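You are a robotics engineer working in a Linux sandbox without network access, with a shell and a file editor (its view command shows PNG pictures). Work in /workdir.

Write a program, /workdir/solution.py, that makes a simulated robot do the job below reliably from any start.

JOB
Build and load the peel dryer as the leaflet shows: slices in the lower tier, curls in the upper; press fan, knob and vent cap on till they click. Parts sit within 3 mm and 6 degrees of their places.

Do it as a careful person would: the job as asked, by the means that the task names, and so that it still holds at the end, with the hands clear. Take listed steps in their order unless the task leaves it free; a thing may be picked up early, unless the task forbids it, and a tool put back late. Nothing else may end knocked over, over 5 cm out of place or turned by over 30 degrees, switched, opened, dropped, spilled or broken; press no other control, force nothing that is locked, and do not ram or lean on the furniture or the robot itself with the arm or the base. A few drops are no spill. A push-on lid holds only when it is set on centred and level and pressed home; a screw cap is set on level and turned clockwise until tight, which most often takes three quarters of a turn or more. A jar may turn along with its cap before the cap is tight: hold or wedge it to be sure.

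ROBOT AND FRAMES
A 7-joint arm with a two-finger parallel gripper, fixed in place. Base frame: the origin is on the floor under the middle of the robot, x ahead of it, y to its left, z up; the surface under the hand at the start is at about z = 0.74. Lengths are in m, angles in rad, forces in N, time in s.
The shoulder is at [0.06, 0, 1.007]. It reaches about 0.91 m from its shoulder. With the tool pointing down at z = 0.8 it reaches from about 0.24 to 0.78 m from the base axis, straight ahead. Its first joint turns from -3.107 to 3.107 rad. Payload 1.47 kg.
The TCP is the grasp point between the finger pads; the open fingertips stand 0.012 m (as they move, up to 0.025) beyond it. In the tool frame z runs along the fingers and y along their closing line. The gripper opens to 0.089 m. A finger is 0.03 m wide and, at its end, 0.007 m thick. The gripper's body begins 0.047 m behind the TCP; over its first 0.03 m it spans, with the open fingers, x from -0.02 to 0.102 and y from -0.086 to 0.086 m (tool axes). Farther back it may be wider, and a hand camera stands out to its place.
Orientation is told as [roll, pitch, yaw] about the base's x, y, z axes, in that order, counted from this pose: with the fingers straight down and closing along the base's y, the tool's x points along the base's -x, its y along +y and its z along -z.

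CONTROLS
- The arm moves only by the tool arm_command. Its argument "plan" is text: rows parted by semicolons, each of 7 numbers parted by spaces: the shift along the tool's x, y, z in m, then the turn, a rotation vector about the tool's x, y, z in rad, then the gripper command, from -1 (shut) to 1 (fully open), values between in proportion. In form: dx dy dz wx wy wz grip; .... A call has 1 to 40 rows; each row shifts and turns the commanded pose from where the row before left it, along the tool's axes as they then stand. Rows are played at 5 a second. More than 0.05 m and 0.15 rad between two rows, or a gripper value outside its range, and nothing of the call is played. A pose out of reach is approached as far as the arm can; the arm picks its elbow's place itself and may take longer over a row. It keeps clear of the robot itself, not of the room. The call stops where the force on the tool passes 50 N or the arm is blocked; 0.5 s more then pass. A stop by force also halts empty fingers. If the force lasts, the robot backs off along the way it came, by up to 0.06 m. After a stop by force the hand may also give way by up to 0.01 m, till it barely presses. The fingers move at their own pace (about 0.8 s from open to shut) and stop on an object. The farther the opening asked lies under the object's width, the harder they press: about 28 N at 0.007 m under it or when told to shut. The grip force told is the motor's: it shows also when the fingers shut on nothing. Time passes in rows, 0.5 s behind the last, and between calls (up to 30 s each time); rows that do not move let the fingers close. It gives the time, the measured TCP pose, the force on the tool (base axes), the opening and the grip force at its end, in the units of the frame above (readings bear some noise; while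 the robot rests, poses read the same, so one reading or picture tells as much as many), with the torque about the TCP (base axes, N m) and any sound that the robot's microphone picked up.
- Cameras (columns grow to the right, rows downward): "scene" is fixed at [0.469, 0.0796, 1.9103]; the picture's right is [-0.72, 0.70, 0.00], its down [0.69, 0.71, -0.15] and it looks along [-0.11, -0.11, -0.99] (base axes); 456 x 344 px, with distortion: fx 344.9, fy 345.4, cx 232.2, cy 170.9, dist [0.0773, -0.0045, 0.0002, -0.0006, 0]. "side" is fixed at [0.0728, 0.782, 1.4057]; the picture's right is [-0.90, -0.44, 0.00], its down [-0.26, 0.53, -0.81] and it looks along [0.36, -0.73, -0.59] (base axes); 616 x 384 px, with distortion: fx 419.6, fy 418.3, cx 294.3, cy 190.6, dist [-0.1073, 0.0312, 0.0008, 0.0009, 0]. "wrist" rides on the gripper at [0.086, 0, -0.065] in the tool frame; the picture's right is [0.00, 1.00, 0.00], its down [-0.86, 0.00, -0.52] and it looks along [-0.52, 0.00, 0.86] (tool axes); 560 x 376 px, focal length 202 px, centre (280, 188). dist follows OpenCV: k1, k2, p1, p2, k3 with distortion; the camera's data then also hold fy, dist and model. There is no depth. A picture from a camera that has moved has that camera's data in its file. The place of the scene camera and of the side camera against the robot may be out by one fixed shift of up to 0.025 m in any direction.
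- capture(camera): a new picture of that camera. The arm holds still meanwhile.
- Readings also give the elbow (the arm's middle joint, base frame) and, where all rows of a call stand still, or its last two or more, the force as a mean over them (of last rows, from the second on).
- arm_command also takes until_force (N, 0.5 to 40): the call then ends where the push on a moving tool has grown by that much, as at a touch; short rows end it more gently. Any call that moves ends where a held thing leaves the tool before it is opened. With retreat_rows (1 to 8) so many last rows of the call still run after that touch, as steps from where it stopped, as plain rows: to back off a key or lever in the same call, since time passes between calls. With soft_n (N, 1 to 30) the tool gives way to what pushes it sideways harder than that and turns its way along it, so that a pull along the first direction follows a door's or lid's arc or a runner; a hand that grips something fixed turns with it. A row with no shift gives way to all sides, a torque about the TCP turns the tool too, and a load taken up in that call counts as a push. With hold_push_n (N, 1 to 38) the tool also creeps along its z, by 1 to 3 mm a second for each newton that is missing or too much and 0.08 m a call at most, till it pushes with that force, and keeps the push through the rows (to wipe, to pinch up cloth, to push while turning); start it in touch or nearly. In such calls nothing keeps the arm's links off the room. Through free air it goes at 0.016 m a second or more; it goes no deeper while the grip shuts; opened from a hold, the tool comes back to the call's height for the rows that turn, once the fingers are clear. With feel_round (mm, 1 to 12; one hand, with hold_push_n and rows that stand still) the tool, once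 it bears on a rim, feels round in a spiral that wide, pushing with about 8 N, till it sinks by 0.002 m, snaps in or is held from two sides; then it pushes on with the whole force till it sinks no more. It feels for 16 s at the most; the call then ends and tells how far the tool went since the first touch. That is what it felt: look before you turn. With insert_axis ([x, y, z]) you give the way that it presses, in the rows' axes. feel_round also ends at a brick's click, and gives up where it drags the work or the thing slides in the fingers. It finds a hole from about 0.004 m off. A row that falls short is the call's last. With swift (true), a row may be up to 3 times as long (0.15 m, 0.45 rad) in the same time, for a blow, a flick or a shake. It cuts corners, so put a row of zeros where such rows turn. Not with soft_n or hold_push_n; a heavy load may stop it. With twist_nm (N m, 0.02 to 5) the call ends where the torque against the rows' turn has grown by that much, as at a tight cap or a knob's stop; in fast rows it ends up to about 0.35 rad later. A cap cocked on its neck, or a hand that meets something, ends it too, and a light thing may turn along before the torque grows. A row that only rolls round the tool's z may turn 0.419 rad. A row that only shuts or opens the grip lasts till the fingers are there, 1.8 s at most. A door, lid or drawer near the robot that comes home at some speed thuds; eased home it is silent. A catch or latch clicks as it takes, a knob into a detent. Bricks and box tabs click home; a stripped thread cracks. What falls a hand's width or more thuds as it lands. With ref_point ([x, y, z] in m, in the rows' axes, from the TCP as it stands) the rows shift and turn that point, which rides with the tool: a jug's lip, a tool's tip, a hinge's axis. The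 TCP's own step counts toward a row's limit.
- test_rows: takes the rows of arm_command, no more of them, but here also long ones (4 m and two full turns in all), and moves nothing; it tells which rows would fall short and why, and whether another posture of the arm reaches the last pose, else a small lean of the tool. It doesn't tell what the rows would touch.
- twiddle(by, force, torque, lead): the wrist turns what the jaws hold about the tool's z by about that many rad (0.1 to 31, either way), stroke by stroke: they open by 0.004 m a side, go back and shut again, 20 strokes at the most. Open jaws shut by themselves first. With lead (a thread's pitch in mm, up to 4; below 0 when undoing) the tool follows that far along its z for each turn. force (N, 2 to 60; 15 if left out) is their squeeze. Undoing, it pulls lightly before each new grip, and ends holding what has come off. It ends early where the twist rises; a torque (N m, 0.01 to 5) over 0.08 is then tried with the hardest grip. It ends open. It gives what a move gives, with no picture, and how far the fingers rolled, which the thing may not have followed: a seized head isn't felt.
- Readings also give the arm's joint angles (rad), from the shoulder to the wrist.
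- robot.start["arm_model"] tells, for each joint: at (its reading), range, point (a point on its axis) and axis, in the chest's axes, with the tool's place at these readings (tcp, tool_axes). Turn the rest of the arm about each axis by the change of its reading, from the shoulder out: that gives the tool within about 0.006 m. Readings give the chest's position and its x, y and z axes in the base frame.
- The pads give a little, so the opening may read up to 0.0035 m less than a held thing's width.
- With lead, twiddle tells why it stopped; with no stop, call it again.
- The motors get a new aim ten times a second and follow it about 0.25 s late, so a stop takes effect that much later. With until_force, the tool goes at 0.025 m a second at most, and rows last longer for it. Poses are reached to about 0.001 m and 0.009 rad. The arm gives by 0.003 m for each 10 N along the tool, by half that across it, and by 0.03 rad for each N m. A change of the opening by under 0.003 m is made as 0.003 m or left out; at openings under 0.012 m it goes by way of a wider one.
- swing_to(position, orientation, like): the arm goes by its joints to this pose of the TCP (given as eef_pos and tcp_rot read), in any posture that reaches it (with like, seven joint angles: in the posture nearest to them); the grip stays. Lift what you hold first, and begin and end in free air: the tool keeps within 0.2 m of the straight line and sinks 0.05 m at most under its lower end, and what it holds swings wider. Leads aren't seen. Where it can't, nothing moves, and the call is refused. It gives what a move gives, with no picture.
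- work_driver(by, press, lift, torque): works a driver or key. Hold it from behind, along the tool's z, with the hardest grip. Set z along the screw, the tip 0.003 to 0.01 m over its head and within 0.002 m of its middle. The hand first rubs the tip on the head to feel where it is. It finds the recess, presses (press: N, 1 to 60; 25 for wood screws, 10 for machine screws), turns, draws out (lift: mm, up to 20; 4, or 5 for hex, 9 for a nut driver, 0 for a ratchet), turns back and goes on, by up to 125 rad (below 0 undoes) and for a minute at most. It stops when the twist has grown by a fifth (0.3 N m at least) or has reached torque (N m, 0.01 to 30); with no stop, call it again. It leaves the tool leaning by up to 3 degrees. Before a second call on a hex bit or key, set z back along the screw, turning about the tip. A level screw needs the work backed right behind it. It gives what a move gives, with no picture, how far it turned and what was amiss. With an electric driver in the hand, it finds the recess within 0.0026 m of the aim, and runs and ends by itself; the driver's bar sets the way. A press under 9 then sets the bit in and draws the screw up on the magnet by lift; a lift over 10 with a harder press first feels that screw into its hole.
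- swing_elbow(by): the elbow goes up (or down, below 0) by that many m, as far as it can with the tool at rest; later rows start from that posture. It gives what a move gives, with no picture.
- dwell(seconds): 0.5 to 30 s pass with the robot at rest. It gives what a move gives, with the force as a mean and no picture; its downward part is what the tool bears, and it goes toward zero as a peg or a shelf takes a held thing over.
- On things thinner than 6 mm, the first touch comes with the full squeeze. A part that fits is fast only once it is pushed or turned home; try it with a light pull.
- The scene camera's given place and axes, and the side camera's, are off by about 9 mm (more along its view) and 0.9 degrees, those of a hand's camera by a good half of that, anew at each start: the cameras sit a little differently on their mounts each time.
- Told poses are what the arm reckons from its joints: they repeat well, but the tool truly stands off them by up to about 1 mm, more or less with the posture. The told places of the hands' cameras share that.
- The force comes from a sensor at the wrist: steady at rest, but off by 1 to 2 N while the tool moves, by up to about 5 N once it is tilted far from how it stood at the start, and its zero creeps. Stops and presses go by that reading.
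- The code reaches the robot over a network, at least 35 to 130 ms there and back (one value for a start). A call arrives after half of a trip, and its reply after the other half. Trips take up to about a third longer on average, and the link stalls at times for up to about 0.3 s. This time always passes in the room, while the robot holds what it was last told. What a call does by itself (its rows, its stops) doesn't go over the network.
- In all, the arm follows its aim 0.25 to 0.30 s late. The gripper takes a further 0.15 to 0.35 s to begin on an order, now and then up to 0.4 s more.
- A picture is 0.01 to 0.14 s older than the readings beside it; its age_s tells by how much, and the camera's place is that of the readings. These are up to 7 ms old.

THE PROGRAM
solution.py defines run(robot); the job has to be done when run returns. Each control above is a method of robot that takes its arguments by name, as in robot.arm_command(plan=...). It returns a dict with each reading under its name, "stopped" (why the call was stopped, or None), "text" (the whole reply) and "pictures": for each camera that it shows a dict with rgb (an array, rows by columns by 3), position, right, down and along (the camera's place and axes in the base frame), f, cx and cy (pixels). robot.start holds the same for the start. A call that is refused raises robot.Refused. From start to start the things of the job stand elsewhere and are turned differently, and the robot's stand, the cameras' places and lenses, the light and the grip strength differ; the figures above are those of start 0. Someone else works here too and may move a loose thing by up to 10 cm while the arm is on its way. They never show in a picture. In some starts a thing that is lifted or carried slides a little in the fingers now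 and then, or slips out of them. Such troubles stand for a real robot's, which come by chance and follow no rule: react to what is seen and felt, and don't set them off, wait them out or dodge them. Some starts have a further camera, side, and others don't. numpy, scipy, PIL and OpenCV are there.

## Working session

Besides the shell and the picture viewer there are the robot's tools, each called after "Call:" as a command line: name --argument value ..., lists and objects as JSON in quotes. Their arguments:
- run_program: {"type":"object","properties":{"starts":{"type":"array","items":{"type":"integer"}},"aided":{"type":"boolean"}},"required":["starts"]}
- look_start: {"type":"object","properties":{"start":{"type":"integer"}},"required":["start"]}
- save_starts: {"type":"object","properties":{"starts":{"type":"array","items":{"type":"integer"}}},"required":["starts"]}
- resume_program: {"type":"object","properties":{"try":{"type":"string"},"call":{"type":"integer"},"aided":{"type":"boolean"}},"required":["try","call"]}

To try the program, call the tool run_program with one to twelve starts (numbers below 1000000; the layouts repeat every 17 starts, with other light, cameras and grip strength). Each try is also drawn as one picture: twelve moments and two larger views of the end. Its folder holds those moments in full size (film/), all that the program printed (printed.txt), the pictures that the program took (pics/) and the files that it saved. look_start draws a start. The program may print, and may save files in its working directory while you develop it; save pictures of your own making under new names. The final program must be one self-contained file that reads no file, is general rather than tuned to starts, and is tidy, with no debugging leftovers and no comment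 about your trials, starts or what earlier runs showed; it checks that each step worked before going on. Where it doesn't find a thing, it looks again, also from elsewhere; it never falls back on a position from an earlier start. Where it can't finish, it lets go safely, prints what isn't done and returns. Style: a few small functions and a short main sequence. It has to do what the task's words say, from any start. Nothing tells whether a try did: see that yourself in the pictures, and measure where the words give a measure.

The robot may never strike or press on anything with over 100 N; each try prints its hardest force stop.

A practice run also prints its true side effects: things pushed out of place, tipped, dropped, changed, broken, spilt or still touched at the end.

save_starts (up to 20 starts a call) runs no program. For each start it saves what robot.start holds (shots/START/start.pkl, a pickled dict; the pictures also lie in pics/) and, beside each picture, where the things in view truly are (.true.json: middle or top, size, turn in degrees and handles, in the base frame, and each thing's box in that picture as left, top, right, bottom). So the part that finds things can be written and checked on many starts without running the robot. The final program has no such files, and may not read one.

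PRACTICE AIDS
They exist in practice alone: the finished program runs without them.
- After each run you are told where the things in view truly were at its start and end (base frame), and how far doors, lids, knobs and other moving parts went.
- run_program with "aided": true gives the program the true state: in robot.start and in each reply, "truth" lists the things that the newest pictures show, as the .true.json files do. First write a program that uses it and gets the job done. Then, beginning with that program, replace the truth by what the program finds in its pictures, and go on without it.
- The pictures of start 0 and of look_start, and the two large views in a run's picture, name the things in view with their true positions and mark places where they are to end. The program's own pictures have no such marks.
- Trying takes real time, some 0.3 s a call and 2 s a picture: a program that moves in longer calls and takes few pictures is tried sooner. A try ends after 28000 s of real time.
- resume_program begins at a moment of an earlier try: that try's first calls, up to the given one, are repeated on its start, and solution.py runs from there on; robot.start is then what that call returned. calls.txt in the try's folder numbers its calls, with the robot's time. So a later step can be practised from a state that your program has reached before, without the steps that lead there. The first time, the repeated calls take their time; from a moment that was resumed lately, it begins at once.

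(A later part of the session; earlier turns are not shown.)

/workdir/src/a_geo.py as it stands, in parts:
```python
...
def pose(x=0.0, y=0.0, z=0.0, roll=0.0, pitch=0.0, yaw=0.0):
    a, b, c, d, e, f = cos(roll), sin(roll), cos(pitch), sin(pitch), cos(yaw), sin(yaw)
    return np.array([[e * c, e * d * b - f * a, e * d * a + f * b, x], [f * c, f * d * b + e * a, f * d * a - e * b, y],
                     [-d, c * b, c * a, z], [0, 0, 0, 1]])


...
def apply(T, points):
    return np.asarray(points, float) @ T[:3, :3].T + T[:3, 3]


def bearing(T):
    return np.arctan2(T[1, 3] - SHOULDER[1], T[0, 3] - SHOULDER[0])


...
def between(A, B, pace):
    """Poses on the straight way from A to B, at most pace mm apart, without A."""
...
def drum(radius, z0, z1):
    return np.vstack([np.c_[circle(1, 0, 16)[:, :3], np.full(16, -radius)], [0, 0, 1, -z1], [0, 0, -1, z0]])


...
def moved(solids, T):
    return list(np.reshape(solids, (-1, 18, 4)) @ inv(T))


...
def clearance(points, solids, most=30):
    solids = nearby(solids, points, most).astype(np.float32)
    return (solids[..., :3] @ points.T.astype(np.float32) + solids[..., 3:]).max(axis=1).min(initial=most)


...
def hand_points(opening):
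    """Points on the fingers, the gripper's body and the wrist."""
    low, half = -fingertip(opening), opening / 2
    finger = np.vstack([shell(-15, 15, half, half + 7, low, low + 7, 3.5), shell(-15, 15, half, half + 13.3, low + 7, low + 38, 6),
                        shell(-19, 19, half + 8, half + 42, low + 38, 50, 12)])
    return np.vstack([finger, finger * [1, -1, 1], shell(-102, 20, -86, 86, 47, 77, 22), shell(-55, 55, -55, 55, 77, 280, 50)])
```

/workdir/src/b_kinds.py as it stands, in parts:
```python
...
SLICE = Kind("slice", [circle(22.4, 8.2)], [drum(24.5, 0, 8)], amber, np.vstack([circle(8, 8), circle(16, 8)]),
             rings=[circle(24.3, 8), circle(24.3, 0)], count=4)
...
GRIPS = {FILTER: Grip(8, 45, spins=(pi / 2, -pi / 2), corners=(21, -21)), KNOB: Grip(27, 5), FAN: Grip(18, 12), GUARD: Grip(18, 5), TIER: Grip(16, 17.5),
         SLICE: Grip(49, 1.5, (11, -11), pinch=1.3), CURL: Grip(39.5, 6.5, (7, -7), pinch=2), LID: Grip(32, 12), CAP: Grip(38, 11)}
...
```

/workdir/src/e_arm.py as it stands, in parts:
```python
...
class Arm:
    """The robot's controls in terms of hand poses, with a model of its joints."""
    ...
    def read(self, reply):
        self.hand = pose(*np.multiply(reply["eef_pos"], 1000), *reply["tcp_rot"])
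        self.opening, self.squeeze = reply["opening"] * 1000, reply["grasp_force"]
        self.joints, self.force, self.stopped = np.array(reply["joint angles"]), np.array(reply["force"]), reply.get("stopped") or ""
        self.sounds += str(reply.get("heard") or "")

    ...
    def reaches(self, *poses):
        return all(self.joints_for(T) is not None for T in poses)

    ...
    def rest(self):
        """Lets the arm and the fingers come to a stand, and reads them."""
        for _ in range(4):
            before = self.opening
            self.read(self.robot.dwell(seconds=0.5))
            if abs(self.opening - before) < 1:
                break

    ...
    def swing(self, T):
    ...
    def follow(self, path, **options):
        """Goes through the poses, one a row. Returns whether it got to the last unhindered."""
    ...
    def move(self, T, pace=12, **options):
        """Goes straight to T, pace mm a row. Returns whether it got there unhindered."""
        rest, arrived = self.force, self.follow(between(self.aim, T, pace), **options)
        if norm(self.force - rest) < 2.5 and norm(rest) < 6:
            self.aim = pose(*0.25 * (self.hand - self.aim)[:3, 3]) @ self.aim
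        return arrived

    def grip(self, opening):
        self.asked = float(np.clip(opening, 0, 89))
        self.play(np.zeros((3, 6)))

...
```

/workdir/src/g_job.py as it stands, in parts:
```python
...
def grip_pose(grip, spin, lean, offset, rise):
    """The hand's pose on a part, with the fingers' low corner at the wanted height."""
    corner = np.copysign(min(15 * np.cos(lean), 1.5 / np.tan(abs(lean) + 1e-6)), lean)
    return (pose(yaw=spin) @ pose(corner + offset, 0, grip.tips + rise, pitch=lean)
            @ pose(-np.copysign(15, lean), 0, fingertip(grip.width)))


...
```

```bash
cd /workdir && ls runs/037_start125 && grep -n "left the tool" runs/037_start125/calls.txt | cut -c1-300 | head; sed -n 250,260p runs/037_start124/calls.txt | cut -c1-330; grep -B3 -A6 "left the tool" runs/037_start141/log.txt | cut -c1-220 | tail -40; ls *.py
```

```text
calls.txt
film
film.png
log.pkl
log.txt
pics
printed.txt
solution.py
250 453.2 s arm_command
251 455.7 s swing_to
252 456.8 s dwell
253 456.9 s capture
254 458.9 s swing_to
255 462.5 s arm_command
256 464.7 s arm_command
257 466.5 s arm_command
258 468.2 s arm_command
259 469.9 s arm_command
260 471.9 s swing_to
    pic 46 call 275 t 478.3 [413.0, 163.1, 824.1, -0.1, 0.1, 164.9]
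    grip plan [-10.6, 2.8, 24.3, 0.0, 0.0, 165.0] part [423.7, 160.6, 755.7, -0.0, -0.0, -0.0] cpu 1.0
      move (2.5,) {'until_force': 5} True left [-0.1, -0.2, 0.1] F [-0.1, -0.6, 1.2]
      heard None stopped stopped in row 3: the held thing left the tool; the commanded pose is now the measured one [-0.2, -0.6, 1.1] [0.11, -0.04, 0.0]
      grip 47.7 -> 57.1 0.1
   !! take the fingers missed the slice
  recover call 278
  let_go call 278
      grip 61.1 -> 61.3 0.0
    pic 47 call 285 t 494.4 [349.4, 312.0, 962.8, -0.2, 11.4, -132.7]
--
      move (2.5,) {'until_force': 5} True left [0.2, 0.1, 0.1] F [0.0, -0.4, 1.0]
      grip 24.0 -> 31.9 27.0
  seat_part call 621
      heard None stopped stopped in row 13: the held thing left the tool; the commanded pose is now the measured one [0.0, -0.4, 1.3] [0.07, 0.03, 0.0]
      grip 20.9 -> 20.4 0.0
   !! seat_part the part slipped out of the fingers
  recover call 626
  let_go call 626
      grip 41 -> 41.7 0.0
    pic 113 call 632 t 1079.9 [196.1, 526.7, 902.6, 0.1, 0.1, 135.3]
--
      move (2.5,) {'until_force': 5} True left [0.0, -0.5, -0.6] F [0.2, -0.4, 1.2]
      grip 24.0 -> 31.9 27.5
  seat_part call 655
      heard None stopped stopped in row 11: the held thing left the tool; the commanded pose is now the measured one [0.2, -0.4, 1.0] [0.07, 0.03, 0.01]
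      grip 20.9 -> 20.4 0.0
   !! seat_part the part slipped out of the fingers
  recover call 660
  let_go call 660
      grip 41 -> 40.3 0.0
    pic 120 call 666 t 1131.3 [178.9, 422.9, 901.9, -0.1, -0.1, 134.1]
arm0.py
bench_at.py
data.py
debug.py
dev.py
drops.py
ed.py
edge.py
ev.py
ev2.py
exp_head.py
fdrop.py
hunts.py
insp.py
kin.py
lib.py
m1.py
m3.py
m5.py
mkcal.py
montage.py
mv.py
prof.py
r5.py
resume.py
show.py
solution.py
t.py
t10.py
t11.py
t12.py
t13.py
t2.py
t3.py
t4.py
t5.py
t6.py
t7.py
t8.py
t9.py
v1.py
v2.py
v3.py
v4.py
x.py
x0.py
```

```bash
cd /workdir && cat > slides.py <<'E'
import glob,re,sys
for d in sorted(glob.glob('runs/0[0-9][0-9]_*')):
    if int(d[5:8]) not in map(int,sys.argv[1:]): continue
    try: L=open(d+'/log.txt').read().split('\n')
    except: continue
    out=[]; cur=None
    for l in L:
        if l.startswith('STEP'): step=l[5:]
        if l.startswith('  take'): cur=[step[:2]]; out.append(cur); ph='t'
        if l.startswith('  seat_part'): ph='s'
        if cur is None: continue
        if 'left the tool' in l: cur.append('!'+ph)
        m=re.match(r'\s+held (\[.*?\]) (\[.*?\]).*true (.*)',l)
        if m:
            dz=eval(m[2])[2]; t=eval(m[3]) if m[3].strip() else [0,0,0]
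            if dz<-2 or t[2]<-2.5: cur.append(f'v{dz + t[2]:.0f}')
        if 'slipped' in l or 'no longer' in l: cur.append('L')
    n=int(d.split('start')[1])
    print(d[5:8],n,n%17,' '.join(''.join(c) for c in out))
E
python slides.py 29 30 31 37 | sort -k3,3n
```

```text
029 102 0 fi kn fa gu ti sl sl sl sl ti cu cu cu cu li ca
031 119 0 fi kn fa gu ti sl sl sl sl ti cu cu cu cu li ca
029 103 1 fi kn fa guv-1v-1 gu gu gu gu gu ti tiv-0 ti ti ti ti
030 103 1 fi kn fa gu ti sl sl sl sl ti cu cu cu cu li ca
031 120 1 fi kn fa gu ti sl sl sl sl ti cu cu cu cu li ca
029 104 2 fi kn fa gu!sL ti sl!sL sl sl sl sl ti cu cu cu cu liv-6 ca
030 104 2 fi kn fa gu ti sl sl sl sl ti cu cu cu cu li ca
031 121 2 fi kn fa gu ti sl sl sl sl ti cu cu cu cu li ca
029 105 3 fi kn fa gu ti sl sl sl sl ti cu cu cu cu li ca
031 122 3 fi!sLL fi fi fi fi kn fav-5 gu ti sl sl sl sl ti cu cu!t cu cu!t li ca
037 139 3 fi kn fa gu tiv-5 slv-3 sl!t sl sl!sL sl sl!t sl tiv-6 cu cu!t cu cu cu li ca
029 106 4 fi kn kn kn kn kn kn fa gu ti sl sl sl sl ti cu cu cu cu li ca
030 106 4 fi kn fa gu ti ti sl!t sl sl sl ti cu cu cu cu li ca
031 123 4 fi!sL fi kn fa gu ti sl!t sl sl sl ti!sL ti cu cu cu cu li ca
037 140 4 fi kn fa gu ti sl!t sl sl sl sl ti cu cu cu cu li ca
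029 107 5 fi kn fa fa guv-6v-1v-6v-1 ti sl sl sl sl ti cu cu cu cu li ca
031 124 5 fi kn fa gu ti sl sl sl sl!t!t!t ti cu cu cu cu li ca
037 124 5 fi kn fa gu ti sl!t sl!t sl!tLL sl sl sl sl!t sl sl ti cu cu cu cu li ca
037 141 5 fi kn kn fa gu tiv-7 sl!t sl sl sl sl ti cu cu cu cu li!sL li!sL liv-4 ca
029 108 6 fi kn fav-3 guv-1 ti sl sl sl sl ti cu cu cu cu li!sL li ca
031 125 6 fi kn fa gu ti sl sl!t!t sl sl ti!sL ti cu cu!t cu!s cu li ca
037 125 6 fi kn fa!sL fa gu ti sl!t sl sl sl!t sl tiv-6 cu cu cu!t cu!t cu li ca
037 142 6 fi kn fa!sL fa gu ti sl!t sl!t sl sl sl ti cu cu cu cu li ca
029 109 7 fi kn fa gu ti sl!t slv-2 sl sl ti ti ti cu cu cu cu li ca
031 126 7 fi kn fa gu ti sl!t sl!t sl sl ti cu cu cu cu li ca
037 126 7 fi kn fa gu ti sl!t sl sl!t sl!t sl sl sl ti cu cu cu cu!t li ca
037 143 7 fi kn fa gu ti sl!t sl sl sl!t sl sl ti cu cu cu cu li ca
029 110 8 fi kn kn kn kn kn kn fa gu ti sl sl sl sl ti cu cu cu cu li ca
030 110 8 fi kn fa gu ti sl sl sl sl ti cu cu cu cu li ca
031 127 8 fi kn fa gu ti sl!t sl sl sl tiv-3 cu cu cu cu li ca
037 144 8 fi kn fa gu ti sl!tLL sl sl sl!t sl sl ti cu cu cu cu li ca
029 111 9 fi kn fa gu ti sl sl sl sl ti cu cu!t!t!sL cu cu cu!t cu cu cu li ca
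030 111 9 fi kn fa gu ti sl!t!sL sl!t!t sl sl sl ti cu cu cu cu li ca
031 128 9 fiv-4v-3 kn fa guv-4 ti sl!t sl!t sl sl ti!sL ti cu cu!t cu cu li ca
037 128 9 fi!sLL fi fi kn fa gu ti sl sl sl!t sl sl ti cu cu cu cu!sL cu!t cu cu li ca
037 145 9 fi kn fa fa gu ti sl sl sl sl tiv0 ti cu cu cu cu li ca
030 112 10 fi kn fa gu ti sl sl sl!t sl ti cu cu cu cu li ca
031 129 10 fi kn fa gu ti sl sl sl sl ti cu cu cu cu li ca
037 146 10 fi kn fa fa gu ti sl sl sl!t sl!t sl sl ti cu cu cu cu li ca
030 113 11 fi kn kn kn fa guv-1v5v8 gu ti sl!t sl sl sl ti cu cu cu cu cu li ca
031 130 11 fi kn fa gu ti sl sl sl sl ti cu cu cu cu liv-3 ca
030 114 12 fi kn fa guv-8v-7v-3 ti sl sl sl sl ti cu cu cu cu li ca
030 115 13 fi kn fa gu ti sl sl sl sl ti cu cu cu cu li ca
030 116 14 fi kn!sL kn kn kn fa gu ti sl sl sl sl ti cu cu cu cu li ca
029 100 15 fi kn fa gu ti sl sl sl sl ti cu cu cu cu li ca
030 117 15 fi kn fa gu ti sl sl sl sl ti cu cu cu cu li ca
029 101 16 fi kn fa gu ti sl sl sl sl ti cu cu cu cu li ca
030 118 16 fi kn fa guv-3 ti sl sl sl sl ti!sL tiv-4 cu cu cu cu li ca
```

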